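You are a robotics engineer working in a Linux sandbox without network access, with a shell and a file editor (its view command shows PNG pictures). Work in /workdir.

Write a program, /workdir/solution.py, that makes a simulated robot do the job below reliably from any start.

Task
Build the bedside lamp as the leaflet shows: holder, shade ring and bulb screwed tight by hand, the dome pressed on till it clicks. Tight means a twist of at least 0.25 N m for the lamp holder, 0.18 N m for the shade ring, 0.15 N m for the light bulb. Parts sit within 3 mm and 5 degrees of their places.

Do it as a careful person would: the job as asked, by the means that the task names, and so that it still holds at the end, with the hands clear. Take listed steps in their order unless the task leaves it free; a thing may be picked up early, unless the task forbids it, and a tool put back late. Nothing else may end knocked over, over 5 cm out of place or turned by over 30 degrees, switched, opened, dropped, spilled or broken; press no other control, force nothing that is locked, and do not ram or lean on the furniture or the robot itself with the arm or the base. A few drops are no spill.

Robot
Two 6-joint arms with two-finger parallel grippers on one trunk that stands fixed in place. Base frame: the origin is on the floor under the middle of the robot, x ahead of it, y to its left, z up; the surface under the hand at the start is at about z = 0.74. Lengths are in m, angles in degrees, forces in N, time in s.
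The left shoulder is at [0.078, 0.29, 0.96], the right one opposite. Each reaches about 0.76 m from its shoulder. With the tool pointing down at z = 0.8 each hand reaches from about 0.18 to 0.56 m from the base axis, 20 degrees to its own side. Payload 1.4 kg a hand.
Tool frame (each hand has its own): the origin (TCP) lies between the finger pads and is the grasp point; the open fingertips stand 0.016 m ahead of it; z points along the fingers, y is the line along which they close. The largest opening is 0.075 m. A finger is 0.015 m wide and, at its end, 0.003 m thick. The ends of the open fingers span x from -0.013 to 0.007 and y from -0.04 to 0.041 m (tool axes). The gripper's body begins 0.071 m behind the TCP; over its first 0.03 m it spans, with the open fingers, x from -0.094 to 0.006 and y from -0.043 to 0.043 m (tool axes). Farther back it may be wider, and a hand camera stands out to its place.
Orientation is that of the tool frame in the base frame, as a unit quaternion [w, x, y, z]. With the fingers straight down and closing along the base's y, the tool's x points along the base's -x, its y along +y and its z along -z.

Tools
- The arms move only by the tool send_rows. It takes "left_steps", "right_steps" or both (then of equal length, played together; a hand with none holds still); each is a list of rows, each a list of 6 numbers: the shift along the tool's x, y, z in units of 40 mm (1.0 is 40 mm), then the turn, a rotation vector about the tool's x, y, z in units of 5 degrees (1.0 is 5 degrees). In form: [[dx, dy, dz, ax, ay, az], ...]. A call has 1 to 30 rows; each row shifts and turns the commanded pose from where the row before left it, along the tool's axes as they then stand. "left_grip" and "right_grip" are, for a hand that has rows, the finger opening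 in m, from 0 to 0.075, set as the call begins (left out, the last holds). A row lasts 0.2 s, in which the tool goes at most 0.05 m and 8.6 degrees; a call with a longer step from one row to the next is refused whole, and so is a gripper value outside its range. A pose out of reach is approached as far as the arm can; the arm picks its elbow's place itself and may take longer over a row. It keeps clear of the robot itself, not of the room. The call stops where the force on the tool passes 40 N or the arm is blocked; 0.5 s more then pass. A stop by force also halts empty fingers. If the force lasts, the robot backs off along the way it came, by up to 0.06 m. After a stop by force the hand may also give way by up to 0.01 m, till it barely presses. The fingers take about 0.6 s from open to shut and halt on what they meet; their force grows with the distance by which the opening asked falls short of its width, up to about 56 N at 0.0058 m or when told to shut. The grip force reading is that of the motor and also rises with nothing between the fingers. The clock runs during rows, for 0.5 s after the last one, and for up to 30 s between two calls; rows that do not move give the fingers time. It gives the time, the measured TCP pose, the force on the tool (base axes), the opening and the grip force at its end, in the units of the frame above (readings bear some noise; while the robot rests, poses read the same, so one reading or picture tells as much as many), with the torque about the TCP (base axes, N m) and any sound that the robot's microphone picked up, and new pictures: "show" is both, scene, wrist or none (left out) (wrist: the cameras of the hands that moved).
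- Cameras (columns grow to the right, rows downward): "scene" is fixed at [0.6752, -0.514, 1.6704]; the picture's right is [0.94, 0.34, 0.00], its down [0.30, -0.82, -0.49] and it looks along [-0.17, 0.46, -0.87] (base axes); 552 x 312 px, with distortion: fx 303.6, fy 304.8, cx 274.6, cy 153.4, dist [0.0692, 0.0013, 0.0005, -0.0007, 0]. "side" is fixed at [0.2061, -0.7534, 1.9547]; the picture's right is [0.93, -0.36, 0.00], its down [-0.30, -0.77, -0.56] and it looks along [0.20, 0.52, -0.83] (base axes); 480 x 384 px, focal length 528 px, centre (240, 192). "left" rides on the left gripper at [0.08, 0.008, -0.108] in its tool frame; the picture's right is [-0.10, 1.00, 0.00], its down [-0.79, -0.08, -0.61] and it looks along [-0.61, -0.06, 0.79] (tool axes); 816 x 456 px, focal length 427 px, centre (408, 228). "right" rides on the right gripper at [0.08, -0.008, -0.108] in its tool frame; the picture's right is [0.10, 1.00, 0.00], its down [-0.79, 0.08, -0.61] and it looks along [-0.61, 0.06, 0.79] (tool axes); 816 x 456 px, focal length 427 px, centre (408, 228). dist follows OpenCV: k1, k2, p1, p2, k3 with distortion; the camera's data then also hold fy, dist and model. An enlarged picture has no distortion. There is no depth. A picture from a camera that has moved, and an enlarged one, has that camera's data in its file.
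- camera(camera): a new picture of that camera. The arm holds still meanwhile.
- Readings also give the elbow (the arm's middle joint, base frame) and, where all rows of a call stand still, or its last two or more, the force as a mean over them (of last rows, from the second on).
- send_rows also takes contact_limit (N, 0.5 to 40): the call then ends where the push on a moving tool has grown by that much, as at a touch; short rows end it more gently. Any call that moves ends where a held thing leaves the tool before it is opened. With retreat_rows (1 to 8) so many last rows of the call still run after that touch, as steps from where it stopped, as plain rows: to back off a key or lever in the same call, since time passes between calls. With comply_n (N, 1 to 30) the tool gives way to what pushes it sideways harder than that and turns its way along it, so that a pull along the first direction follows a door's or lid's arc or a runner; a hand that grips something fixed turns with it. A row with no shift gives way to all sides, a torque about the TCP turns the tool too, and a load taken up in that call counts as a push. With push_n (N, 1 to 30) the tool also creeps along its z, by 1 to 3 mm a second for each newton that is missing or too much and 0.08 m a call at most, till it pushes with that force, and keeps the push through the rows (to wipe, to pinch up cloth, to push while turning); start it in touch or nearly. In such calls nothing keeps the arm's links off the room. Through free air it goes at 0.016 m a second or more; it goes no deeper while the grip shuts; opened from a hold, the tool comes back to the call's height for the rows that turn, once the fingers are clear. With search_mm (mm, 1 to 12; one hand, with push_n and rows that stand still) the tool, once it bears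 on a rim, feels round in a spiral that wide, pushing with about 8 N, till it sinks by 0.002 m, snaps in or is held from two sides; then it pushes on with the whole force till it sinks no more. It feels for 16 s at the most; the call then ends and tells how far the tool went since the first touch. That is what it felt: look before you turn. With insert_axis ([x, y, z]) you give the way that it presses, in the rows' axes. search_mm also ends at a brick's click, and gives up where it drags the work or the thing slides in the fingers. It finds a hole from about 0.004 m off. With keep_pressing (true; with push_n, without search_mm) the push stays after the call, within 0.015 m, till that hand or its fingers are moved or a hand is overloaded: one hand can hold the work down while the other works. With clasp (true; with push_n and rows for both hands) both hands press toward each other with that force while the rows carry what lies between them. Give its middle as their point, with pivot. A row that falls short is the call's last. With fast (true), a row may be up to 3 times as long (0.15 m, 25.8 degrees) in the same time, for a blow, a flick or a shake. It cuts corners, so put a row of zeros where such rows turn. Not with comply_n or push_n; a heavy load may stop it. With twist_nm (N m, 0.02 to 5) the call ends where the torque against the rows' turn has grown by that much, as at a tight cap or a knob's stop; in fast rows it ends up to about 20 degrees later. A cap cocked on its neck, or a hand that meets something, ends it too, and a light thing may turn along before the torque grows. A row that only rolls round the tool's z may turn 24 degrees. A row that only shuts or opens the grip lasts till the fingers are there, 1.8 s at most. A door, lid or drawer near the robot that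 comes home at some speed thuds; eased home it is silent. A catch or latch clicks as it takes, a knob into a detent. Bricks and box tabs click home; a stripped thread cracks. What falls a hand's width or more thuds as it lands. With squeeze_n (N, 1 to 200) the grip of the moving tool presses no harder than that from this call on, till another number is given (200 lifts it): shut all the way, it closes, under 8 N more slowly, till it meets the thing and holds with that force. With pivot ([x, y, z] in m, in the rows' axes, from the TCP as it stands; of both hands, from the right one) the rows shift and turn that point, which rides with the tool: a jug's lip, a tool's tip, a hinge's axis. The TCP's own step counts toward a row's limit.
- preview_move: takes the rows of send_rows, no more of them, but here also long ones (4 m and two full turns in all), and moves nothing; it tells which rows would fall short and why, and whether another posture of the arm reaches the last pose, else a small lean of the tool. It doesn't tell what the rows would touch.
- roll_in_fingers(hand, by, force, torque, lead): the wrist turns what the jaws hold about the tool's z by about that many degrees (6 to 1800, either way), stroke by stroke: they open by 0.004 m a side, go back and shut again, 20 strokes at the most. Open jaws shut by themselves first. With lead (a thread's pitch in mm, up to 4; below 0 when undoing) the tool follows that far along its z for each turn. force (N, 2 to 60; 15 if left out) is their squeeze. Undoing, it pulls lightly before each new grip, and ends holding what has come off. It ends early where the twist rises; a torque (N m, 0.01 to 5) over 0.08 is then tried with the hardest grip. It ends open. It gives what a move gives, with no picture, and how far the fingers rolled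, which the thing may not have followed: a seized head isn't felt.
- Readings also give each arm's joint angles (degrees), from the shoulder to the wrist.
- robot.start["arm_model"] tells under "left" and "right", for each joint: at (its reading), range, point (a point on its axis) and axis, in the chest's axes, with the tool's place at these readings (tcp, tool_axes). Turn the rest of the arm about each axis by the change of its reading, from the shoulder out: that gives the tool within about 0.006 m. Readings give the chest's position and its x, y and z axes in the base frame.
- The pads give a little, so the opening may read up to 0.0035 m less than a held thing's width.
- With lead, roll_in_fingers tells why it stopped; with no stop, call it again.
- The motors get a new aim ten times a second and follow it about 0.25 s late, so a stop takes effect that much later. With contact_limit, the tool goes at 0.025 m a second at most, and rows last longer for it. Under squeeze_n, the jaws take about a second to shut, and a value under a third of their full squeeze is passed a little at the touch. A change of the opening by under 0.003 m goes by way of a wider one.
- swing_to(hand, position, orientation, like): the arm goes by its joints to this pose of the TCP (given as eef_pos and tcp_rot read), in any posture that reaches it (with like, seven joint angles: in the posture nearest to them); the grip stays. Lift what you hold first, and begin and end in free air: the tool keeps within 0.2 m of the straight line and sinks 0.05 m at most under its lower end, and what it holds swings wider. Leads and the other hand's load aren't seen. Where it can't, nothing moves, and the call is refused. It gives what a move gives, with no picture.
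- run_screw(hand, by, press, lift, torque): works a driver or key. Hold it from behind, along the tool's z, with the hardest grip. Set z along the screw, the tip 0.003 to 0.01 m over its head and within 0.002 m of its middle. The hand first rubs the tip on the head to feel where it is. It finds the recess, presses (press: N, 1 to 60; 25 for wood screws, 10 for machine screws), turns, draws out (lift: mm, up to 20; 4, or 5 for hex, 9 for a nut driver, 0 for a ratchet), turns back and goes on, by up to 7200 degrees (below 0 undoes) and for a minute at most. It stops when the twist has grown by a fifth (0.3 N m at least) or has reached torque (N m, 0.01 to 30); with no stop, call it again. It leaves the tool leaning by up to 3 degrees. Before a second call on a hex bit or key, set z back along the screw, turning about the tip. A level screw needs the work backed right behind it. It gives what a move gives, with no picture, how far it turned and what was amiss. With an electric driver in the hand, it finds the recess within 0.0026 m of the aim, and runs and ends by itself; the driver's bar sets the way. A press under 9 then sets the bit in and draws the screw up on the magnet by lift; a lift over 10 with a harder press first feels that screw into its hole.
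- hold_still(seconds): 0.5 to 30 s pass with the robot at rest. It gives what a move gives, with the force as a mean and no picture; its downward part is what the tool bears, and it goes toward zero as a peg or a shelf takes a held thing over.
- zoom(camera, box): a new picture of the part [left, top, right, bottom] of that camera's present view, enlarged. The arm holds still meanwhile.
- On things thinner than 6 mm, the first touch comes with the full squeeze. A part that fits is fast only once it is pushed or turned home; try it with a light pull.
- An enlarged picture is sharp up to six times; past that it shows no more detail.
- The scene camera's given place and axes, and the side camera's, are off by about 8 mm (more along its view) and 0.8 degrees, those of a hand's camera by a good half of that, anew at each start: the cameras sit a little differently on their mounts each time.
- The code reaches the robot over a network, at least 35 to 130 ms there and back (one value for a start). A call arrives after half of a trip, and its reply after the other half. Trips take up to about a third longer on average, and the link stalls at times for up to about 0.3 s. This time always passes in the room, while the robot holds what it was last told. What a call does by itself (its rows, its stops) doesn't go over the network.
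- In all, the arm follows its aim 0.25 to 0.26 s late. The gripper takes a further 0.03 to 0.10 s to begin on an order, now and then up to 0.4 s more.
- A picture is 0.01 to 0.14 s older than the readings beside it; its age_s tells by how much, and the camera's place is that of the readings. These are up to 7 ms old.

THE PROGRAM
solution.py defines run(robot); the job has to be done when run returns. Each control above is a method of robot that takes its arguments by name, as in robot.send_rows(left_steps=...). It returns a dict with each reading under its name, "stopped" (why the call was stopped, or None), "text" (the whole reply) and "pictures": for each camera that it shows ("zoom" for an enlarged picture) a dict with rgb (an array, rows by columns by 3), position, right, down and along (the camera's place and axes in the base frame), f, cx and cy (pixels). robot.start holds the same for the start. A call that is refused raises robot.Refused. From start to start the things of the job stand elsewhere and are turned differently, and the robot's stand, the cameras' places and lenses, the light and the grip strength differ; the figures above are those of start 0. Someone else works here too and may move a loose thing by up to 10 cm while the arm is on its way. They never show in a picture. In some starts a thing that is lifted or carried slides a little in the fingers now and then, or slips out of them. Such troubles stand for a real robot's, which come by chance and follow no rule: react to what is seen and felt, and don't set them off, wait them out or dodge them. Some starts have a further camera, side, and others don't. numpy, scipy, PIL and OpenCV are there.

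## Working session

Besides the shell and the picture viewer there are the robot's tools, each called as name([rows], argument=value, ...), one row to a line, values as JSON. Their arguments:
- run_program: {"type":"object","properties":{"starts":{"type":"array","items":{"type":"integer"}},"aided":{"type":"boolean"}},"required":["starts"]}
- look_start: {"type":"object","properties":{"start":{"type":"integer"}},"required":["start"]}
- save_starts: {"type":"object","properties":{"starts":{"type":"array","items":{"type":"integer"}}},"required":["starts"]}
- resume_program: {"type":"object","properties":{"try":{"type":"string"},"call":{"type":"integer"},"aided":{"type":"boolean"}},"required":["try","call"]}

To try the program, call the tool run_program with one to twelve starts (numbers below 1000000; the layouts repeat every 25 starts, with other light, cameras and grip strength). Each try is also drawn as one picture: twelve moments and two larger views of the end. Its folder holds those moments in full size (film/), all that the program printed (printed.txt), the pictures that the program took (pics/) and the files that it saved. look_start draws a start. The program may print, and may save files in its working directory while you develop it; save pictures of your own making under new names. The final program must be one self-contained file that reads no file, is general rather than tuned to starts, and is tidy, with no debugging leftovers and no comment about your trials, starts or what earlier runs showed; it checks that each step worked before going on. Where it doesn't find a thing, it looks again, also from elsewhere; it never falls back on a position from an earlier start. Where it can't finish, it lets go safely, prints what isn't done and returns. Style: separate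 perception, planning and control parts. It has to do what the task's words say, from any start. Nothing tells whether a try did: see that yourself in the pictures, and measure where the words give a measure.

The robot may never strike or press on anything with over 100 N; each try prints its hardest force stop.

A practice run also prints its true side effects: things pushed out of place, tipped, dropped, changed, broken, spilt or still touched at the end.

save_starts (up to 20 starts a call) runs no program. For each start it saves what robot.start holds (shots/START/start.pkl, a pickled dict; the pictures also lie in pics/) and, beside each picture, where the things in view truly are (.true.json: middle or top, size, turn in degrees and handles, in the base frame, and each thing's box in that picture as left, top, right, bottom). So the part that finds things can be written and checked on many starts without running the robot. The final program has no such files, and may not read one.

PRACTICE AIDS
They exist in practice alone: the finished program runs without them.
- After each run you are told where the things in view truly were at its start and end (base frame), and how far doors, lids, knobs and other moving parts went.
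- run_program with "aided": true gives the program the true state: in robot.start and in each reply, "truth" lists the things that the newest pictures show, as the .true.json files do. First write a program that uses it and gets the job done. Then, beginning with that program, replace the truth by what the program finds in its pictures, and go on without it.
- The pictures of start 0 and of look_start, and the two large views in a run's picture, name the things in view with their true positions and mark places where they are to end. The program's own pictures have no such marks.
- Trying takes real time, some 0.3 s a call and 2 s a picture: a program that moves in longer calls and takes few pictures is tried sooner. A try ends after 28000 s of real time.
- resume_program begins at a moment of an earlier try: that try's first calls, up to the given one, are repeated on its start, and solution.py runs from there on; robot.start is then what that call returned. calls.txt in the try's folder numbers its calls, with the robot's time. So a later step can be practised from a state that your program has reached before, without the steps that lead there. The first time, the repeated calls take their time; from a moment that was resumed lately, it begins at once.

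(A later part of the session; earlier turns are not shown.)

```bash
cd /workdir; cat src/c_plan.py
```

```text
# ======================================================================================
# Planning
# ======================================================================================

class Grasp:
    """The tool's pose in a thing's own frame; any turn of it about the thing's axis does as well."""

    def __init__(self, position, rotation, width, cost=0.0):
        self.position, self.rotation, self.width, self.cost = position, rotation, width, cost

    @staticmethod
    def of(held, width):
        """The grasp that a thing is in, from where it lies in the tool's frame."""
        forward = unit(np.cross([0, 1, 0], held.axis))
        rotation = np.array([forward, np.cross(held.axis, forward), held.axis])
        return Grasp(-rotation @ held.position, rotation, width)

    @property
    def opening(self):
        return min(self.width + 22 * MM, OPEN)

    def held(self, thing):
        return thing.moved(np.zeros(3), UP).within(self.position, self.rotation)

    def poses(self, thing, spins):
        spin = thing.axes @ turn(np.multiply.outer(spins, UP))
        return thing.position + spin @ self.position, spin @ self.rotation


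def retreat(rotation):
    """The direction in which a hand with these axes leaves a grasp."""
    return unit(UP - 0.7 * rotation[:, 2])


def tipped(rig, position, rotation, angle):
    """A tool's axes, tipped away from the arm's base; that unbends the wrist."""
    return turn(np.cross(UP, unit((rig.base - position) * [1, 1, 0])) * angle) @ rotation


def standoff(rig, position, rotation, distance=0.05):
    """The pose from which a hand comes into a grasp, and to which it leaves."""
    poses = [(position + retreat(rotation) * distance, tipped(rig, position, rotation, tip * DEG)) for tip in (0, 4, 8, 12, -4, 16, -8, 20)]
    return max(poses, key=lambda pose: min(rig.solve(*pose)[1], 3 * DEG))


# Where the fingers pinch each part: the height on it and its width there, and the spot of the pads (tool x and z), in mm.
PINCHES = {"foot": (69, 9.6, -4, 2), "cover": (29, 26, -1, 9), "collar": (8, 30, 0, 11), "sleeve": (28, 23.6, -2, 6),
           "bead": (12.5, 40, -1, 8), "spacer": (8, 44, 0, 11), "holder": (35, 37, -3, 5), "ring": (10, 50, -1, 9),
           "bulb": (53.7, 45, -3, 3), "dome": (70, 14.7, 0, 10)}
# A hand that leans far, to reach far, pinches so much nearer and higher (mm); that keeps its camera off the table.
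FAR_SHIFTS = {"foot": (0, 13), "collar": (1.5, 4), "sleeve": (2, 4), "bead": (3, 7), "spacer": (2, 4)}
BULB_CAP = (13.5, 27, 0, 11)
STRETCHED = 23 * DEG


def grasps_for(name, pitches):
    """Grasps of a part, leaning by each of the pitches (degrees, the best first)."""
    grasps = []
    for rank, pitch in enumerate(pitches):
        if name == "shade":
            for sign in (1, -1):
                rotation = turn([-sign * 22 * DEG, 0, 0]) @ tool_axes(0.0, pitch * DEG)
                grasps.append(Grasp(np.array([0, sign * 65.2, 30.5]) * MM - rotation @ [0, 0, 6 * MM], rotation, 2.5 * MM, 0.6 * rank))
        else:
            nearer, higher = np.array(FAR_SHIFTS.get(name, (0, 0))) * MM * np.clip((pitch - 46) / 6, 0, 1) * (pitch < 70)
            rotation = tool_axes(0.0, pitch * DEG)
            for height, width, x, z in np.array([PINCHES[name]] + [BULB_CAP] * (name == "bulb" and abs(pitch) > 70)) * MM:
                grasps.append(Grasp([-nearer, 0, height + higher] - rotation @ [x, 0, z], rotation, width, 0.6 * rank))
    return grasps


ROBOT_STAND = np.vstack([grid([0.18], np.arange(-0.435, 0.44, 0.015), [0.8, 0.82, 0.84, 0.865]),
                         grid([0.04, 0.08, 0.12, 0.15], np.arange(-0.44, 0.45, 0.02), [0.865]),
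                         grid([-0.01], [-0.03, 0.03], np.arange(0.88, 1.4, 0.03))])


PARKED = np.array([-50, -5, 110, 50, 90, 0]) * DEG


def out_of_sight(rig, eye):
    """Postures beside the table, those first that hide least of it from an eye."""
    postures = [np.array([swing, *folded, 90, 0]) * DEG for swing in (-50, -75, -100) for folded in ((-5, 110, 50), (25, 75, 45))]
    places = grid(np.arange(0.26, 0.74, 0.03), np.arange(-0.6, 0.61, 0.03), [TABLE])
    return sorted(postures, key=lambda joints: Limb(rig.frames(joints)).hides(places, eye).sum() + 8 * length(joints - PARKED))


def survey_postures(rig, middle):
    """Joint readings from which the hand camera looks over the table in different ways."""
    outward = 1 if rig.side == "left" else -1
    for aside, reach, height, swing, tip in ((0.2, 0.22, 0.97, 0, 0), (0.05, 0.28, 0.95, -25, -10), (0, 0.3, 0.96, 35, -20),
                                             (-0.1, 0.3, 0.97, 0, 15), (0, 0.33, 0.94, 10, -30), (0.1, 0.25, 0.97, -10, -5)):
        target = middle + [0, outward * aside, 0]
        way = bearing(target - rig.base)
        position = (rig.base + heading(way) * reach) * [1, 1, 0] + UP * height
        pitch = np.arctan2(length((target - position)[:2]) + 0.08, height + 0.1 - TABLE) + (tip - 28) * DEG
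        joints, room = rig.solve(position, tool_axes(way + outward * swing * DEG, max(pitch, 0)))
        if room > 0:
            yield joints


class Ground:
    """The stretch of table between the places where things have stood.

    Beyond it the table may end, or something else may stand: on the far side a wall that leans outward is assumed.
    """

    RING = np.array([heading(angle) for angle in np.arange(0, 360, 30) * DEG])

    def __init__(self):
        self.corners = self.wall = np.zeros((0, 3))

    @staticmethod
    def hull(points):
        return points[ConvexHull(points[:, :2]).vertices] * [1, 1, 0]

    @property
    def middle(self):
        return (self.corners.min(0) + self.corners.max(0)) / 2 + UP * TABLE

    def extend(self, things, bases):
        self.corners = self.hull(np.vstack([self.corners] + [thing.middle + self.RING * thing.shape.radius for thing in things]))
        rim, wall = self.hull(np.vstack([self.corners] + [base + self.RING * 0.3 for base in bases])), []
        for a, b in zip(rim, np.roll(rim, -1, 0)):
            outward = unit(np.cross(b - a, UP))
            for height in np.arange(0.02, 0.29, 0.025) if outward[0] > 0.2 else ():
                wall.append(np.linspace(a, b, int(length(b - a) / 0.025) + 2) + outward * (0.03 + 0.7 * height) + UP * (TABLE + height))
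        self.wall = np.vstack(wall)

    def depth(self, places):
        """How far inside each place lies."""
        borders = ConvexHull(self.corners[:, :2]).equations
        return -(places[:, :2] @ borders[:, :2].T + borders[:, 2]).max(1)


class Space:
    """The room that one arm has among the things, the robot's stand and the other arm."""

    def __init__(self, rig, things, fixed, other_frames):
        self.rig = rig
        tcp, tool, points, _ = other_frames
        other_hand = grid(np.linspace(-0.095, 0.1, 7), [-0.065, 0, 0.065], [-0.17, -0.13, -0.1, -0.07])
        other_hand = np.vstack([other_hand[(other_hand[:, 0] < 0.01) | (other_hand[:, 1] == 0)], grid([-0.02, 0.008], [-0.045, 0, 0.045], [-0.03, 0.016])])
        self.points = np.vstack([thing.cloud for thing in things] + [ROBOT_STAND, fixed, other_hand @ tool.T + tcp])
        self.high_points = cKDTree(self.points[self.points[:, 2] > TABLE + 0.045])
        self.other_balls = arm_balls(points)

    def clearance(self, joints, opening, held=None, table=True):
        """The least gap round the arm, its hand and what it holds, for each row of joint readings; 40 mm at the most."""
        gaps = []
        fingers = np.vstack([(block.corners + [0, opening / 2, 0]) * [1, sign, 1] for block in FINGER for sign in (1, -1)])
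        corners = np.vstack([fingers, PALM.corners, CAMERA.corners] + ([] if held is None else [held.cloud]))
        for tcp, tool, points, _ in zip(*self.rig.frames(np.atleast_2d(joints))):
            balls = arm_balls(points)
            own, base = self.points - tcp, (np.vstack([balls[0] - UP * 0.04, balls[:3]]) - tcp) @ tool
            own = own[length(own) < 0.22] @ tool
            gap = [0.04, length(balls[:, None] - self.other_balls).min() - 0.125, self.high_points.query(balls[7:])[0].min() - 0.047]
            near = [block.distance(own) for block in (PALM, WRIST, CAMERA)] + [block.distance(from_pad(own, opening)) for block in FINGER]
            near += [block.distance((self.other_balls - tcp) @ tool) - 0.08 for block in (PALM, WRIST, CAMERA)]
            near += [block.distance(base) - 0.055 for block in (PALM, WRIST, CAMERA)] + [block.distance(from_pad(base, opening)) - 0.055 for block in FINGER]
            if held is not None:
                near += [held.shape.distance((points - held.position) @ held.axes) - radius for points, radius in ((own, 0), (base, 0.055))]
            near.append(tcp[2] + (corners if table else CAMERA.corners) @ tool[2] - TABLE)
            gaps.append(min(min(gap), np.concatenate(near).min()))
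        return np.array(gaps)

    def leg_is_free(self, a, b, opening, held, ends, margin):
        """Whether a straight joint-space leg keeps a margin; next to the route's ends less is asked."""
        tcp, tool = self.rig.frames(np.linspace(a, b, 5))[:2]
        sweep = length(np.diff(tcp, axis=0)).sum() + 0.1 * length(turn_vector(tool[0].T @ tool[-1]))
        joints = np.linspace(a, b, int(sweep / (0.8 * margin)) + 2)
        tcp = self.rig.frames(joints)[0]
        needed = np.min([np.full(len(tcp), margin)] + [gap - 2 * MM + 8 * margin * length(tcp - end) for end, gap in ends], 0)
        order = np.argsort(np.arange(len(joints)) % 4, kind="stable")
        return all(self.clearance(joints[k], opening, held)[0] >= needed[k] for k in order)

    def waypoints(self, start, goal):
        """Postures above and behind the way, and folded ones."""
        nodes = [np.array([angle, *folded]) for angle in np.linspace(start[0], goal[0], 3)
                 for folded in np.array([[-5, 110, 50, 90, 0], [0, 85, 50, 90, 0]]) * DEG]
        for joints in (start, goal, (start + goal) / 2):
            tcp, tool = self.rig.frames(joints)[:2]
            back = unit((self.rig.base - tcp) * [1, 1, 0])
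            for up, inward, tip in ((0.05, 0, 0), (0.1, 0, 0), (0.05, 0.08, 0), (0.12, 0.1, 0), (0.1, 0.03, 20), (0.17, 0.05, 25), (0.25, 0.1, 40)):
                via, room = self.rig.solve(tcp + UP * up + back * inward, tipped(self.rig, tcp, tool, tip * DEG), joints)
                if room > 3 * DEG and via[2] > STRETCHED:
                    nodes.append(via)
        return nodes

    def route(self, start, goal, opening, held=None):
        """Joint readings to pass through on a free way from start to goal."""
        ends = [(self.rig.frames(q)[0], min(self.clearance(q, opening, held)[0], 0.018)) for q in (start, goal)]
        for margin in (0.018, 0.012, 0.007):
            free = partial(self.leg_is_free, opening=opening, held=held, ends=ends, margin=margin)
            way = cheapest_way([start, goal] + self.waypoints(start, goal), free) or explored_way(start, goal, free, self.rig.chain.limits)
            if way:
                return np.array(way)
        raise Trouble("the %s arm has no free way" % self.rig.side)

    def choose(self, grasp, stops, spins=None):
        """The best turn of a grasp about the thing's axis, for the thing at each of the stops in turn.

        Gives (merit, spin, joint readings at the stops), or None.
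        """
        if spins is None:
            spins = bearing(stops[0].position - self.rig.base) + np.arange(0, 360, 12) * DEG
        tips = FINGER[0].corners[[0, 1, 6]] + [0, grasp.opening / 2, 0]
        for stop in stops:
            positions, rotations = grasp.poses(stop, spins)
            spins = spins[positions[:, 2] + (rotations[:, 2] @ np.vstack([tips, tips * [1, -1, 1]]).T).min(1) > TABLE - 2.5 * MM]
        if not len(spins):
            return None
        solved = [self.rig.solve(*grasp.poses(stop, spins)) for stop in stops]
        joints, room = np.stack([s[0] for s in solved], 1), np.min([s[1] for s in solved], 0)
        room = np.minimum(room, (joints[..., 2].min(1) - STRETCHED) / 2)
        merit = np.minimum(room / (12 * DEG), 1) * 3 - length(joints[:, 0, 4:] - [90 * DEG, 0]) - grasp.cost
        best = None
        for k in sorted(np.flatnonzero(room > 2 * DEG), key=lambda k: -merit[k]):
            if best and merit[k] + 4 < best[0]:
                break
            gap = self.clearance(joints[k], grasp.opening, table=False).min()
            score = merit[k] + 4 * min(gap / 0.015, 1)
            if gap > 3 * MM and (best is None or score > best[0]):
                best = score, spins[k], joints[k]
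        return best

    def sweep(self, grasp, stops):
        """The longest clockwise turn of a grasp about a thing's axis that is free at all stops, as spins 6 degrees apart."""
        spins = -np.arange(0, 360, 6) * DEG
        free = np.ones(len(spins), bool)
        for stop in stops:
            joints, room = self.rig.solve(*grasp.poses(stop, spins))
            free &= (room > 5 * DEG) & (joints[:, 2] > STRETCHED + 12 * DEG)
            free[free] = self.clearance(joints[free], grasp.opening) > 6 * MM
        first = np.argmin(free)
        run = max(np.split(np.arange(len(free)), np.flatnonzero(~np.roll(free, -first))), key=len)
        return spins[first] - run[1:] * 6 * DEG

    def lookout(self, target, elevation, doubt, blinds, joints_now):
        """Joint readings from which the hand camera sees a point well, looking across the direction of doubt; or None."""
        around, distance, rise = grid(np.arange(-72, 73, 12) * DEG, [0.24, 0.28, 0.33, 0.39, 0.45], np.array([0, 8, 18]) * DEG).T
        around = around + bearing(self.rig.base - target)
        eyes = target + distance[:, None] * apply(turn(np.multiply.outer(around, UP)) @ turn(np.multiply.outer(elevation + rise, [0, -1, 0])), [1, 0, 0])
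        rotations = tool_axes(around + np.pi, 58 * DEG - elevation - rise)
        joints, room = self.rig.solve(eyes - rotations @ self.rig.eye, rotations)
        merit = 3 * np.sin(around - bearing(doubt)) ** 2 - 5 * distance - 2 * rise - 0.3 * length(joints - joints_now)
        for k in sorted(np.flatnonzero((room > 3 * DEG) & (joints[:, 2] > STRETCHED + 8 * DEG)), key=lambda k: -merit[k]):
            if not any(blind.hides(target[None], eyes[k])[0] for blind in blinds) and self.clearance(joints[k], OPEN)[0] > 0.03:
                return joints[k]
        return None


def deepest(held, radius):
    """How far a rod may rise through a held part, from its underside, before it nears the hand's body."""
    heights = np.arange(0, 0.15, MM)
    rod = held.at(heights[:, None])
    return heights[np.cumprod(np.min([block.distance(rod) for block in (PALM, WRIST, CAMERA)], 0) > radius + 6 * MM) > 0][-1]


def cheapest_way(nodes, free):
    """The postures on the cheapest way of free legs from the first node to the second, or None."""
    cost = length((np.array(nodes)[:, None] - nodes) * [1, 1, 1, 0.6, 0.4, 0.3]) + 0.1
    checked = set()
    while True:
        total, before = dijkstra(cost, indices=0, return_predecessors=True)
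        if np.isinf(total[1]):
            return None
        way = [1]
        while way[0]:
            way.insert(0, before[way[0]])
        for a, b in zip(way, way[1:]):
            if (a, b) not in checked and not free(nodes[a], nodes[b]):
                cost[a, b] = np.inf
                break
            checked.add((a, b))
        else:
            return [nodes[k] for k in way[1:]]


def explored_way(start, goal, free, limits):
    """Grows trees of free legs from both ends, at random, till they meet. Gives the postures on the way, or None."""
    dice, trees = np.random.default_rng(0), [[[start]], [[goal]]]
    for attempt in range(240):
        own, other = trees[attempt % 2], trees[1 - attempt % 2]
        branch = own[dice.integers(len(own))]
        node = branch[-1] + dice.normal([0, -4, 0, 2, 0, 0], [10, 10, 12, 12, 8, 12]) * dice.uniform(0.4, 1.5) * DEG
        node = np.clip(node, limits[0] + 4 * DEG + np.eye(6)[2] * STRETCHED, limits[1] - 4 * DEG)
        if free(branch[-1], node):
            own.append(branch + [node])
            nearest = min(other, key=lambda branch: length(branch[-1] - node))
            if free(node, nearest[-1]):
                return cheapest_way([start, goal] + own[-1][1:] + nearest[1:], free)
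    return None


def gaps_at(places, radius, things):
    """The gap round a disc on the table at each place."""
    return np.min([length((places - thing.middle)[:, :2]) - length((thing.cloud - thing.middle)[:, :2]).max() for thing in things], 0) - radius


def free_places(thing, things, ground, base):
    """Places where an arm may set a thing down, those first that are roomy, handy and near to it."""
    places, radius = grid(np.arange(0.27, 0.72, 0.025), np.arange(-0.55, 0.56, 0.025), [0.0]), max(thing.shape.radius, thing.shape.height / 2)
    gaps, reach, way = gaps_at(places, radius, things), length((places - base)[:, :2]), length((places - thing.middle)[:, :2])
    free = (gaps > 0.015) & (ground.depth(places) > min(radius + 0.015, 0.06)) & (reach < 0.63)
    return places[free][np.argsort((np.abs(reach - 0.37) + 6 * np.maximum(0.045 - gaps, 0) + 0.5 * way)[free])]


def awkwardness(places, bases):
    """How far each place is from being within both arms' reach, and handy for one of them."""
    distances = np.sort(length((places[:, None] - bases)[..., :2]))
    return (np.maximum(distances - [0.45, 0.52], 0) + np.maximum(0.35 - distances, 0)).sum(1)


def dragging_way(foot, things, ground, bases):
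    """Places through which the foot can be dragged, between the things, to a handier site; none if that gains little."""
    steps = np.arange(-45, 46) * 0.01
    places = foot.position + grid(steps, steps, [0.0])
    start, gaps = len(places) // 2, gaps_at(places, SHAPES["cover"].radius, things)
    free = (gaps > min(0.012, gaps[start] - 2 * MM)) & (ground.depth(places) > 0.05) & (places[:, 0] > 0.3) & (places[:, 0] < foot.position[0] + 0.06)
    free = np.union1d(np.flatnonzero(free), start)
    places, gaps, start = places[free], gaps[free], np.searchsorted(free, start)
    a, b = cKDTree(places).query_pairs(0.023, output_type="ndarray").T
    toll = 1 + (np.maximum(0.04 - gaps, 0) / 0.012) ** 2
    graph = coo_matrix((length(places[a] - places[b]) * (toll[a] + toll[b]) / 2, (a, b)), (len(places),) * 2)
    effort, before = dijkstra(graph, directed=False, indices=start, return_predecessors=True)
    cost = awkwardness(places, bases) + np.maximum(0.025 - gaps, 0) + 0.04 * effort
    way = [cost.argmin()]
    if cost[way[0]] > cost[start] - 0.02:
        return places[:0]
    while way[0] != start:
        way.insert(0, before[way[0]])
    return places[way]
```

```bash
cd /workdir; cat src/d_move.py; sed -n 1,260p src/e_job.py
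```

```text
# ======================================================================================
# Control
# ======================================================================================

class Hand:
    """Moves one arm. Each joint stops short of its aim by a friction band, so aims are set that much ahead."""

    BACKLASH = 0.15 * DEG
    STIFFNESS = np.array([80, 80, 80, 20, 10, 10])
    JERKINESS = np.array([0.1, 0.2, 0.25, 0.2, 0.13, 0.1]) * DEG

    def __init__(self, robot, rig):
        self.robot, self.rig, self.side = robot, rig, rig.side
        self.band = np.array([0.4, 1.35, 0.75, 0.92, 0.66, 0.52]) * DEG
        self.lead, self.slack = np.zeros(6), 0.0
        self.held = self.grasp = None
        self.unsure = self.clicked = False
        self.joints = self.aim = rig.chain.measured(robot.start, self.side)
        self.command = rig.chain.pose(self.aim)
        self.note(robot.start)

    @property
    def posture(self):
        return np.array([self.joints, np.concatenate([[self.slack], np.clip((self.aim - self.joints) / self.band, -3, 3)[1:]])])

    @property
    def sag(self):
        """How far a load or a contact holds each joint back, beyond its friction."""
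        return self.aim - self.joints - self.lead

    @property
    def pose(self):
        return self.rig.tool(self.posture)

    @property
    def load(self):
        """What the hand holds, as it lies in the room."""
        return self.held.carried(*self.pose)

    @property
    def body(self):
        return Gripper(self.pose, self.opening, 3 * MM)

    @property
    def grips(self):
        """Whether the fingers stand as far apart as the held part is wide."""
        return self.held is not None and 0.6 * self.grasp.width < self.opening < self.grasp.width + 3 * MM

    @property
    def holds_well(self):
        """Whether the held part still lies about as it was grasped."""
        meant = self.grasp.held(self.held)
        return length(self.held.middle - meant.middle) < 6 * MM and angle_between(self.held.axis, meant.axis) < 12 * DEG

    def note(self, reply):
        joints = self.rig.chain.measured(reply, self.side)
        self.slack = np.clip(self.slack + (joints - self.joints)[0] / self.BACKLASH, -1, 1)
        self.joints, self.reply = joints, reply
        self.opening = reply[self.side + "_finger_gap"]
        self.force, self.torque = np.array(reply[self.side + "_wrist_force"]), np.array(reply[self.side + "_wrist_torque"])

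    def rows(self, aims):
        """Rows that lead through the aims. The robot rounds a row to 0.1 mm and 0.01 degrees; the next one makes up for that."""
        aims = np.vstack([self.aim, aims])
        while True:
            goals, axes = self.rig.chain.pose(aims)
            long = np.flatnonzero((length(np.diff(goals, axis=0)) > 0.045) | (length(turn_vector(inverse(axes[:-1]) @ axes[1:])) > 8 * DEG))
            if not len(long):
                break
            aims = np.insert(aims, long + 1, (aims[long] + aims[long + 1]) / 2, 0)
        (position, rotation), rows = self.command, []
        for goal, wanted in zip(goals[1:], axes[1:]):
            shift, twist = np.round((goal - position) @ rotation, 4), np.round(turn_vector(rotation.T @ wanted) / DEG, 2)
            position, rotation = position + rotation @ shift, rotation @ turn(twist * DEG)
            rows.append([*shift / 0.04, *twist / 5])
        return rows, (position, rotation)

    def send(self, rows, **options):
        if "grip" in options:
            options[self.side + "_grip"] = float(options.pop("grip"))
        reply = self.robot.send_rows(**{self.side + "_steps": np.asarray(rows, float).tolist()}, **options)
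        self.note(reply)
        self.clicked |= any(sound in reply["text"] for sound in ("click", "snap"))
        stopped = reply["stopped"] or "out of reach" in reply["text"]
        if stopped:
            self.aim, self.lead, self.command = self.joints, np.zeros(6), self.rig.chain.pose(self.joints)
            self.unsure = True
        return stopped

    def follow(self, path, rest=2, strain=None, **options):
        """Drives the joints through a list of readings, under a given strain or else the present one. Tells whether it was stopped."""
        path = np.vstack([self.joints, path])
        steps = np.diff(path, axis=0)
        lead, aims = self.lead, [self.joints + self.lead]
        for k, step in enumerate(steps):
            lead = np.where(np.abs(step) > 1e-5, np.sign(step) * self.band, lead)
            if k == 0 and np.abs(lead - self.lead).max() > 0.3 * DEG:
                aims.append(path[0] + 0.85 * lead + 0.15 * self.lead)
            aims.append(path[k + 1] + lead)
        sag = self.sag if strain is None else strain
        stopped = self.play(np.array(aims[1:] + aims[-1:] * rest) + sag, **options)
        if not stopped:
            driven, way = np.abs(steps).max(0) > 1e-5, np.sign(lead)
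            excess = (self.aim - self.joints - sag - lead) * way
            turned = driven & (way * self.lead < -0.7 * self.band) & (np.abs(steps).sum(0) < 8 * DEG) & (np.abs(excess) < 0.6 * DEG)
            self.band = np.clip(self.band + 0.08 * excess * turned, 0.2 * DEG, 1.9 * DEG)
            self.lead = np.where(driven, way * (self.band + 0.4 * np.clip(excess, -0.2 * DEG, 0.2 * DEG)), lead)
        return stopped

    def play(self, aims, **options):
        """Sends the arm's aim through a list of joint angles."""
        rows, command = self.rows(aims)
        for first in range(0, len(rows), 30):
            stopped = self.send(rows[first:first + 30], **options)
            if stopped:
                return stopped
        self.aim, self.command = aims[-1], command
        return None

    def relax(self):
        """Takes back the strain that a load or a contact has built up."""
        self.play(np.linspace(self.aim, self.joints, 4)[1:])
        self.lead = np.clip(self.aim - self.joints, -self.band, self.band)

    def recount(self):
        """In free air there is no strain: if some shows after a stop, the count of the aim is off. Tells whether it was."""
        self.unsure = np.abs(self.sag).max() > (1.2 if self.unsure else 4) * DEG
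        if self.unsure:
            self.aim = self.joints + self.lead
            self.command = self.rig.chain.pose(self.aim)
        return self.unsure

    def readings_for(self, joints):
        """The readings at which the links stand at these play-free angles, coming from where they are."""
        play = self.rig.errors[Rig.PLAY]
        links = np.vstack([self.joints + self.posture[1] * play, joints])
        taken, readings = self.posture[1], []
        for link, step in zip(links[1:], np.diff(links, axis=0)):
            taken = np.where(np.abs(step) > 0.02 * DEG, np.sign(step), taken)
            readings.append(link - taken * play)
        return np.array(readings)

    def travel(self, way, **options):
        """Moves briskly along straight joint-space legs, easing in and out."""
        way = np.vstack([self.joints, way])
        fine = np.vstack([np.linspace(a, b, 20, endpoint=False) for a, b in zip(way, way[1:])] + [way[-1]])
        position, rotation = self.rig.chain.pose(fine)
        effort = np.maximum(length(np.diff(position, axis=0)) / 0.03, length(turn_vector(inverse(rotation[:-1]) @ rotation[1:])) / (6.5 * DEG))
        effort = np.concatenate([[0], np.cumsum(effort)])
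        share = np.linspace(0, 1, int(1.25 * effort[-1]) + 4)[1:]
        marks = effort[-1] * (share - 0.1 * np.sin(2 * np.pi * share))
        return self.follow(self.readings_for(np.stack([np.interp(marks, effort, column) for column in fine.T], 1)), **options)

    def slide(self, position, rotation=None, pace=6 * MM, **options):
        """Moves the tool along a straight line, a pace per row."""
        here, now = self.pose
        twist = turn_vector((now if rotation is None else rotation) @ now.T)
        share = np.linspace(0, 1, int(max(length(position - here) / pace, length(twist) / (3 * DEG))) + 2)[1:, None]
        joints, room = self.rig.solve(here + share * (position - here), turn(share * twist) @ now, self.joints)
        if room.min() < 0:
            raise Trouble("a pose is out of the %s arm's reach" % self.side)
        return self.follow(self.readings_for(joints), **options)

    def back_off(self):
        self.slide(*standoff(self.rig, *self.pose), rest=3)

    def strain_for(self, force):
        """The strain at which the tool exerts a force."""
        tcp, _, points, axes = self.rig.frames(self.joints)
        return np.cross(axes, tcp - points) @ force / self.STIFFNESS

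    def wind(self, grasp, thing, first, last, lead=0.0, push=0.0, rest=0):
        """Turns a grasp about a thing's axis from one spin to another, following a thread of that lead per turn."""
        spins = np.linspace(first, last, int(abs(last - first) / (7.5 * DEG)) + 2)[1:]
        positions, rotations = grasp.poses(thing, spins)
        joints, room = self.rig.solve(positions + np.outer(spins - first, thing.axis) * lead / (2 * np.pi), rotations)
        if room.min() < 0 or self.follow(self.readings_for(joints), rest, self.strain_for(-push * UP)):
            raise Trouble("the %s hand cannot turn the %s" % (self.side, thing.name))

    def bear_down(self, push):
        """Presses straight down with so much more force."""
        return self.play(np.linspace(self.aim, self.aim + self.strain_for(-push * UP), 4)[[1, 2, 3, 3]])

    def settle(self, position, rotation, point=np.zeros(3), across=0.5 * MM, upright=1.0 * MM, turned=0.7 * DEG, along=UP, tries=8):
        """Nudges a point of the tool to where this pose has it, each time with the joints that promise most.

        across is the miss allowed beside a steep line of direction along, and upright the miss in height.
        """
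        weight = np.diag(1 / np.array([across, across, upright] + [turned] * 3))
        weight[:2, 2] = -along[:2] / along[2] / across
        choices = (np.arange(1, 64)[:, None] >> np.arange(6) & 1).astype(float)
        sag = self.sag
        for attempt in range(tries + 1):
            here, now = self.pose
            spot = here + now @ point
            miss = weight @ np.concatenate([position + rotation @ point - spot, turn_vector(rotation @ now.T)])
            if max(length(miss[:2]), abs(miss[2]), length(miss[3:])) < 1 or attempt == tries or np.abs(self.sag - sag).max() > 1.5 * DEG:
                break
            points, axes = self.rig.frames(self.joints)[2:]
            effect = weight @ np.hstack([np.cross(axes, spot - points), axes]).T
            effects = effect * choices[:, None]
            steps = np.linalg.solve(inverse(effects) @ effects + np.eye(6) / (3 * DEG) ** 2, (miss @ effects)[..., None])[..., 0]
            noise = (length(effect.T) * self.JERKINESS) ** 2 * np.where(steps * self.lead < 0, 2, 1) * choices
            step = steps[(length(miss - steps @ effect.T) ** 2 + noise.sum(1)).argmin()]
            taken = self.posture[1]
            self.follow([self.joints + step - np.where(step != 0, np.sign(step) - taken, 0) * self.rig.errors[Rig.PLAY]], rest=1)
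        return length(miss)

    @property
    def fall(self):
        """How the held part's underside moves for each radian of the shoulder's lowering joint."""
        points, axes = self.rig.frames(self.joints)[2:]
        return np.cross(axes[1], self.load.position - points[1])

    def sink(self, depth, push=1.0 * DEG):
        """Lowers the held part by the shoulder alone, which keeps it on a known line; the other joints are left to yield.

        It goes on until the part is down that far, or the shoulder's strain has grown by push. Tells whether it got there.
        """
        goal, shoulder = self.load.position[2] - depth, np.eye(6)[1] * -np.sign(depth * self.fall[2])
        sag, lead = self.sag, shoulder * self.band
        aim, self.lead = self.aim + lead - self.lead, lead
        while True:
            left = (self.load.position[2] - goal) * np.sign(depth)
            if left < 0.5 * MM or (aim - self.joints - lead - sag) @ shoulder > push:
                return left < 0.5 * MM
            step = np.clip(left, 2 * MM, 12 * MM)
            if self.play(np.linspace(0.15 * self.aim + 0.85 * aim, aim + shoulder * step / abs(self.fall[2]), int(step / (1.5 * MM)) + 2)):
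                return False
            aim = self.aim

    def grip(self, opening, squeeze=200):
        """Moves the fingers, and waits till they are there or have come to rest on something."""
        self.send(np.zeros((1, 6)), grip=opening, squeeze_n=squeeze)
        for _ in range(4):
            before = self.opening
            if opening and abs(opening - before) < 2 * MM:
                break
            self.send(np.zeros((2, 6)))
            if abs(self.opening - before) < 0.7 * MM:
                break

    def look(self, target=None, magnification=1.8):
        """A picture from the hand camera, enlarged round a target if one is given."""
        if target is None:
            picture = self.robot.camera(camera=self.side)["pictures"][self.side]
        else:
            whole = self.robot.start["pictures"][self.side]
            position, axes = self.rig.camera(self.posture)
            local, size = (target - position) @ axes, np.array(whole["rgb"].shape[1::-1])
            half = np.round(size / magnification / 2)
            middle = np.clip(np.round(local[:2] / local[2] * whole["f"] + size / 2), half, size - half)
            picture = self.robot.zoom(camera=self.side, box=[int(v) for v in (*(middle - half), *(middle + half))])["pictures"]["zoom"]
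        return View(picture, self.rig, self.posture, self.opening)


# ======================================================================================
# The job
# ======================================================================================

class Step:
    """One step of the leaflet. Heights are those of the part's underside, in millimetres above the table.

    The part is led in, at its own height tip, over a mouth of the lamp, and is caught once it has sunk by lead_in;
    watch is the elevation from which the other camera sees that. It comes to lie at rest and has to end at seat.
    A part that is screwed has a thread's lead per turn, and the twist (N m) from which on it is tight.
    """

    def __init__(self, number, name, mouth, rest, seat=None, pitches=(30, 40, 20, 46, 10, 0, 49, 52, 58), tip=0, lead_in=3, watch=12, squeeze=20, lead=0, twist=0):
        self.number, self.name, self.pitches, self.watch, self.squeeze, self.twist = number, name, pitches, watch * DEG, squeeze, twist
        self.mouth, self.rest, self.seat, self.tip, self.lead_in, self.lead = np.array([mouth, rest, seat or rest, tip, lead_in, lead]) * MM


STEPS = [Step(1, "cover", 142, 2, pitches=(44, 50, 36, 28, 20, 55), tip=18, lead_in=3.5, watch=8, squeeze=35),
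         Step(2, "collar", 142, 36),
         Step(3, "sleeve", 142, 47),
         Step(4, "bead", 142, 87),
         Step(5, "collar", 142, 111),
         Step(6, "spacer", 142, 122),
         Step(7, "holder", 142, 138, 132, lead_in=2.5, lead=1.5, twist=0.25),
         Step(8, "shade", 175.6, 148, pitches=(20, 35, 5, 46, 52), watch=10, squeeze=45),
         Step(9, "ring", 175.6, 158, 151, lead_in=3.7, watch=24, lead=2, twist=0.18),
         Step(10, "bulb", 175.6, 163, 152, pitches=(30, 40, 20, 50, 10, 58, 66), lead_in=6, watch=24, lead=3.6, twist=0.15),
         Step(11, "dome", 188, 182, 181, pitches=(40, 30, 50, 20, 60), lead_in=1, watch=8, squeeze=45)]
SEATED = 2.5 * MM
LOOK_SHIFTS = np.array([(0, 0, 0), (-0.06, -0.15, 0), (-0.06, 0.15, 0), (0.08, 0, 0)])
DRAG_PULL, DRAG_LIFT = 4.0, 3.5
RUNNING_TWIST = 0.08
TIGHT_MARGIN = 0.1


class Job:
    def __init__(self, robot):
        self.robot = robot
        self.hands = [Hand(robot, Rig(robot.start, side)) for side in SIDES]
        self.calibration = Calibration([hand.rig for hand in self.hands])
        self.loose, self.lamp, self.ground, self.scene_pose = [], [], Ground(), None

    # ---- Knowing where things are ----

    @property
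    def bases(self):
        return np.array([hand.rig.base for hand in self.hands])

    @property
    def carrier(self):
        return next((hand for hand in self.hands if hand.held is not None), None)

    @property
    def clicked(self):
        """Whether a click has been heard since the last part was picked up."""
        return any(hand.clicked for hand in self.hands)

    def finders(self, views):
        """Finders for the places within reach; once the things have been seen, for those not far from where they stood."""
        places = workspace(self.bases, 4 * MM)
        return [Finder(view, places[self.ground.depth(places) > -0.2] if self.lamp else places) for view in views]

    def partner(self, hand):
        return self.hands[hand is self.hands[0]]

    def things(self, *but):
        return [thing for thing in self.loose + self.lamp if thing not in but]

    def missing(self):
        """The names of the things whose places are not known."""
        names = ["foot", "stand"] + [step.name for step in STEPS]
        for thing in self.things() + [hand.held for hand in self.hands if hand.held is not None]:
            names.remove(thing.name)
        return names

    def look(self, hand, target=None):
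        view, partner = hand.look(target), self.partner(hand)
        view.blinds += [partner.body, Limb(partner.rig.frames(partner.joints))] if target is None else [partner.body]
        return view

    def scene_view(self, choice=0):
        """An enlarged picture from the scene camera, with the arms out of its way."""
        whole = self.robot.start["pictures"]["scene"]
        for hand in self.hands:
            self.goto(hand, out_of_sight(hand.rig, whole["position"])[choice])
        size = np.array(whole["rgb"].shape[1::-1])
        boxes = [np.concatenate([corner * size, (corner + 0.385) * size]) for corner in grid([0, 0.3075, 0.615], [0, 0.3075, 0.615], [0])[:, :2]]
        view = View(mosaic([self.robot.zoom(camera="scene", box=box.astype(int).tolist())["pictures"]["zoom"] for box in boxes]))
        view.position, view.axes = self.scene_pose or (view.position, view.axes)
        view.blinds = [Limb(hand.rig.frames(hand.joints)) for hand in self.hands]
        return view

    def hand_views(self, hand, middle):
        """Pictures of the table round a point, taken by a hand's camera from several sides."""
        views = []
        for joints in survey_postures(hand.rig, middle * [1, 1, 0] + UP * TABLE):
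            if self.space(hand).clearance(joints, OPEN)[0] > 0.025:
                self.goto(hand, joints, grip=OPEN, rest=4)
                views.append(self.look(hand))
        self.park(hand)
        return views

    def survey(self):
        """Finds the things, and learns the errors of the arms and their cameras from them."""
        self.loose = []
        for choice in (0, 2, 4):
            scene = self.scene_view(choice)
            self.loose += find(self.finders([scene]), [[on_table(name)] for name in self.missing()], self.loose)
            log('scene', [t.name for t in self.loose], 'missing', self.missing()); snap(scene, self.loose, 'scene')  #dev
            if len(self.loose) >= 9:
                break
        if len(self.loose) < 4:
            raise Trouble("the parts are not to be seen")
        middle = np.mean([thing.position for thing in self.loose], 0)
        views = [view for hand in self.hands for view in self.hand_views(hand, middle)]
        self.calibrate(views)
        align_view(scene, self.loose)
        self.scene_pose = scene.position, scene.axes
        self.take_stock(views + [scene])

    def calibrate(self, views):
        """Learns the errors of the arms and their cameras, and the things' places, from rough guesses of these."""
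        for hand in self.hands:
            own = [view for view in views if view.rig is hand.rig]
            find_fingers(hand.rig, own)
            for number, view in enumerate(own):
                view.refresh()
                if number < 2:
                    align_view(view, self.loose)
                self.learn(view, [10 * MM, 10 * MM, 4 * MM])
        for sightings in self.calibration.sightings.values():
            sightings.clear()
        for view in views:
            view.refresh()
            self.learn(view, 3 * MM, rounds=0)
        self.calibration.solve(6)

    def learn(self, view, spread=1.5 * MM, rounds=4):
        """Improves the calibration with the loose things that a view shows."""
        for thing in self.loose:
            fit = Fit(view, [thing], spread, self.things(thing))
            if fit.count > 25 and fit.support > 0.58:
                self.calibration.add(thing, fit)
        self.calibration.solve(rounds)
        view.refresh()

    def take_stock(self, views):
        """Forgets the loose things that the views do not bear out, and looks for all that are missing."""
        for view in views:
            view.refresh()
        finders = self.finders(views)
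        log('credit', [(t.name, round(float(credit(finders, t, self.things(t))), 2)) for t in self.loose])  #dev
        self.loose = [thing for thing in self.loose if credit(finders, thing, self.things(thing)) > 0.48]
        self.loose += find(finders, [[on_table(name)] for name in self.missing()], self.things())
        self.loose += find(finders, [lying_poses(name) for name in self.missing() if name in LYING], self.things())
        for thing in list(self.loose):
            if thing.name == "bulb" and any(other.name == "stand" and length(other.position - thing.position) < 0.015 for other in self.loose):
                thing.position[2] = TABLE + 5 * MM
            if thing.name == "foot":
                self.loose.remove(thing)
                self.lamp = [thing.moved(thing.position)]
        if self.things():
            self.ground.extend(self.things(), self.bases)
        log('STOCK missing', self.missing(), stock_errors(self)); [snap(v, self.things(), 'stock') for v in views]  #dev

    def look_round(self, step, middle):
        """Finds out anew where the lamp stands, whether the step's part is on it, and where the other things are."""
        views = [view for hand in self.hands if hand.held is None for view in self.hand_views(hand, middle)]
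        sightings = []
        if self.lamp:
            finders, base = self.finders(views), self.lamp[:2][-1]
            if credit(finders, base, self.things(base)) < 0.55:
                for found in find(finders, [[base.shifted(-base.position * [1, 1, 0])]], []):
                    self.shift_lamp(found.position - base.position)
            for view in views:
                self.place_lamp(view)
            if not self.carrier and (len(self.lamp) > step.number or step.name in self.missing()):
                sightings = [self.sight(view, step) for view in views] + [self.sight_from_side(hand, step) for hand in self.hands]
        views.append(self.scene_view())
        height = agreed_height(sightings)
        self.lamp = self.lamp[:step.number] + ([] if height is None else [self.on_lamp(step.name, height)])
        self.take_stock(views)

    def shift_lamp(self, shift):
        self.lamp = [thing.shifted(shift * [1, 1, 0]) for thing in self.lamp]

    def place_lamp(self, view):
        """Takes the lamp's place from a view, if that shows it well."""
        fit = Fit(view, self.lamp, [4 * MM, 4 * MM, 0.7 * MM], self.loose)
        log('  lamp', (fit.thing.position - self.lamp[0].position) * 1000, round(fit.support, 2), fit.count)  #dev
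        if fit.support > 0.55 and fit.count > 60:
            self.shift_lamp(fit.thing.position - self.lamp[0].position)

    def sight(self, view, step):
        """The height at which the step's part on the lamp suits a view best, and the support for that; None if the view cannot tell."""
        lamp = Fit(view, self.lamp[:step.number], [2 * MM, 2 * MM, 1 * MM], self.loose + [self.on_lamp(step.name, step.seat)])
        best = None
        for height in np.linspace(step.seat, step.mouth, int((step.mouth - step.seat) / 0.016 + 1.5)) if lamp.support > 0.45 else ():
            aside = (1.5 if height > step.mouth - MM else 0.7) * MM
            fit = Fit(view, [Thing(step.name, lamp.thing.at(height))], [aside, aside, 4 * MM], self.loose + lamp.things)
            if fit.count > 30 and (best is None or fit.support > best.support + 0.05):
                best = fit
        log('  height', step.name, best and ((best.thing.position - lamp.thing.at(step.seat)) * 1000, round(best.support, 2), best.count), round(lamp.support, 2), lamp.count); snap(view, lamp.things + ([best.thing] if best else []), step.name + '_seat')  #dev
        return best and (best.thing.position[2] - lamp.thing.position[2], best.support)

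    def sight_from_side(self, watcher, step):
        """The same, as a hand's camera shows it from low down."""
        point = self.on_lamp(step.name, step.seat).middle
        return self.sight(self.look(watcher, point), step) if self.watch(watcher, point, step.watch, np.ones(3)) else None

    def refit(self, view, thing, guess, spread):
        """Finds a known thing near a guess. The foot is fitted together with what it carries."""
        group = self.lamp if thing is self.lamp[0] else [thing]
        riders = [rider.shifted(guess.position - thing.position) for rider in group[1:]]
        fit = Fit(view, [guess] + riders, spread, self.things(*group), 1e-5 if guess.axis[2] > 0.9 else 3 * DEG)
        log('  refit', thing.name, (fit.thing.position - guess.position) * 1000, round(fit.support, 2), fit.count); snap(view, fit.things, thing.name + '_near')  #dev
        if fit.support < 0.45:
            raise Trouble("the %s is not where it was" % thing.name)
        return fit.thing

    def check_grip(self, hand, view, pivot=None):
        """Finds how the held part lies in the fingers."""
        if not hand.grips:
            raise Trouble("the %s is not in the fingers" % hand.held.name)
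        fit = fit_in_hand(view, hand.load, self.lamp, pivot)
        log('  inhand', (fit.thing.within(*hand.pose).middle - hand.held.middle) * 1000, np.cross(hand.held.axis, fit.thing.within(*hand.pose).axis) / DEG, 'sup', round(fit.support, 2), fit.count, 'gap', hand.opening * 1000)  #dev
        if fit.support < 0.4:
            snap(view, [fit.thing], hand.held.name + '_held')  #dev
            raise Trouble("the %s is not seen in the fingers" % hand.held.name)
        hand.held = fit.thing.within(*hand.pose)
        return fit

    # ---- Getting about ----

    def space(self, hand, *but):
        """A hand's room as things are."""
        partner = self.partner(hand)
        return Space(hand.rig, self.things(*but), self.ground.wall, partner.rig.frames(partner.joints))

    def working_space(self, hand, *but):
        """A hand's room while the other is parked. The lamp counts only with its wide parts if it is among those left out."""
        left_out = [thing.cloud for thing in self.lamp if thing in but and thing.name == "shade"]
        rims = [cloud[length((cloud - self.lamp[0].position)[:, :2]) > 0.056] for cloud in left_out]
        return Space(hand.rig, self.things(*but), np.vstack([self.ground.wall] + rims), self.partner(hand).rig.frames(PARKED))

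    def park(self, hand):
        if np.abs(hand.joints - PARKED).max() > 5 * DEG:
            self.goto(hand, PARKED, alone=True)

    def goto(self, hand, joints, alone=False, **options):
        """Travels on a free way; the other arm is parked first if that makes room."""
        partner, opening = self.partner(hand), max(hand.opening, options.get("grip", 0))
        arms_only = Space(hand.rig, [], np.zeros((0, 3)), partner.rig.frames(partner.joints))
        if not alone and partner.held is None and arms_only.clearance(np.linspace(hand.joints, joints, 8), OPEN, table=False).min() < 0.03:
            self.park(partner)
        for _ in range(3):
            if hand.travel(self.space(hand).route(hand.joints, joints, opening, hand.held), **options):
                raise Trouble("the %s arm was stopped on its way" % hand.side)
```

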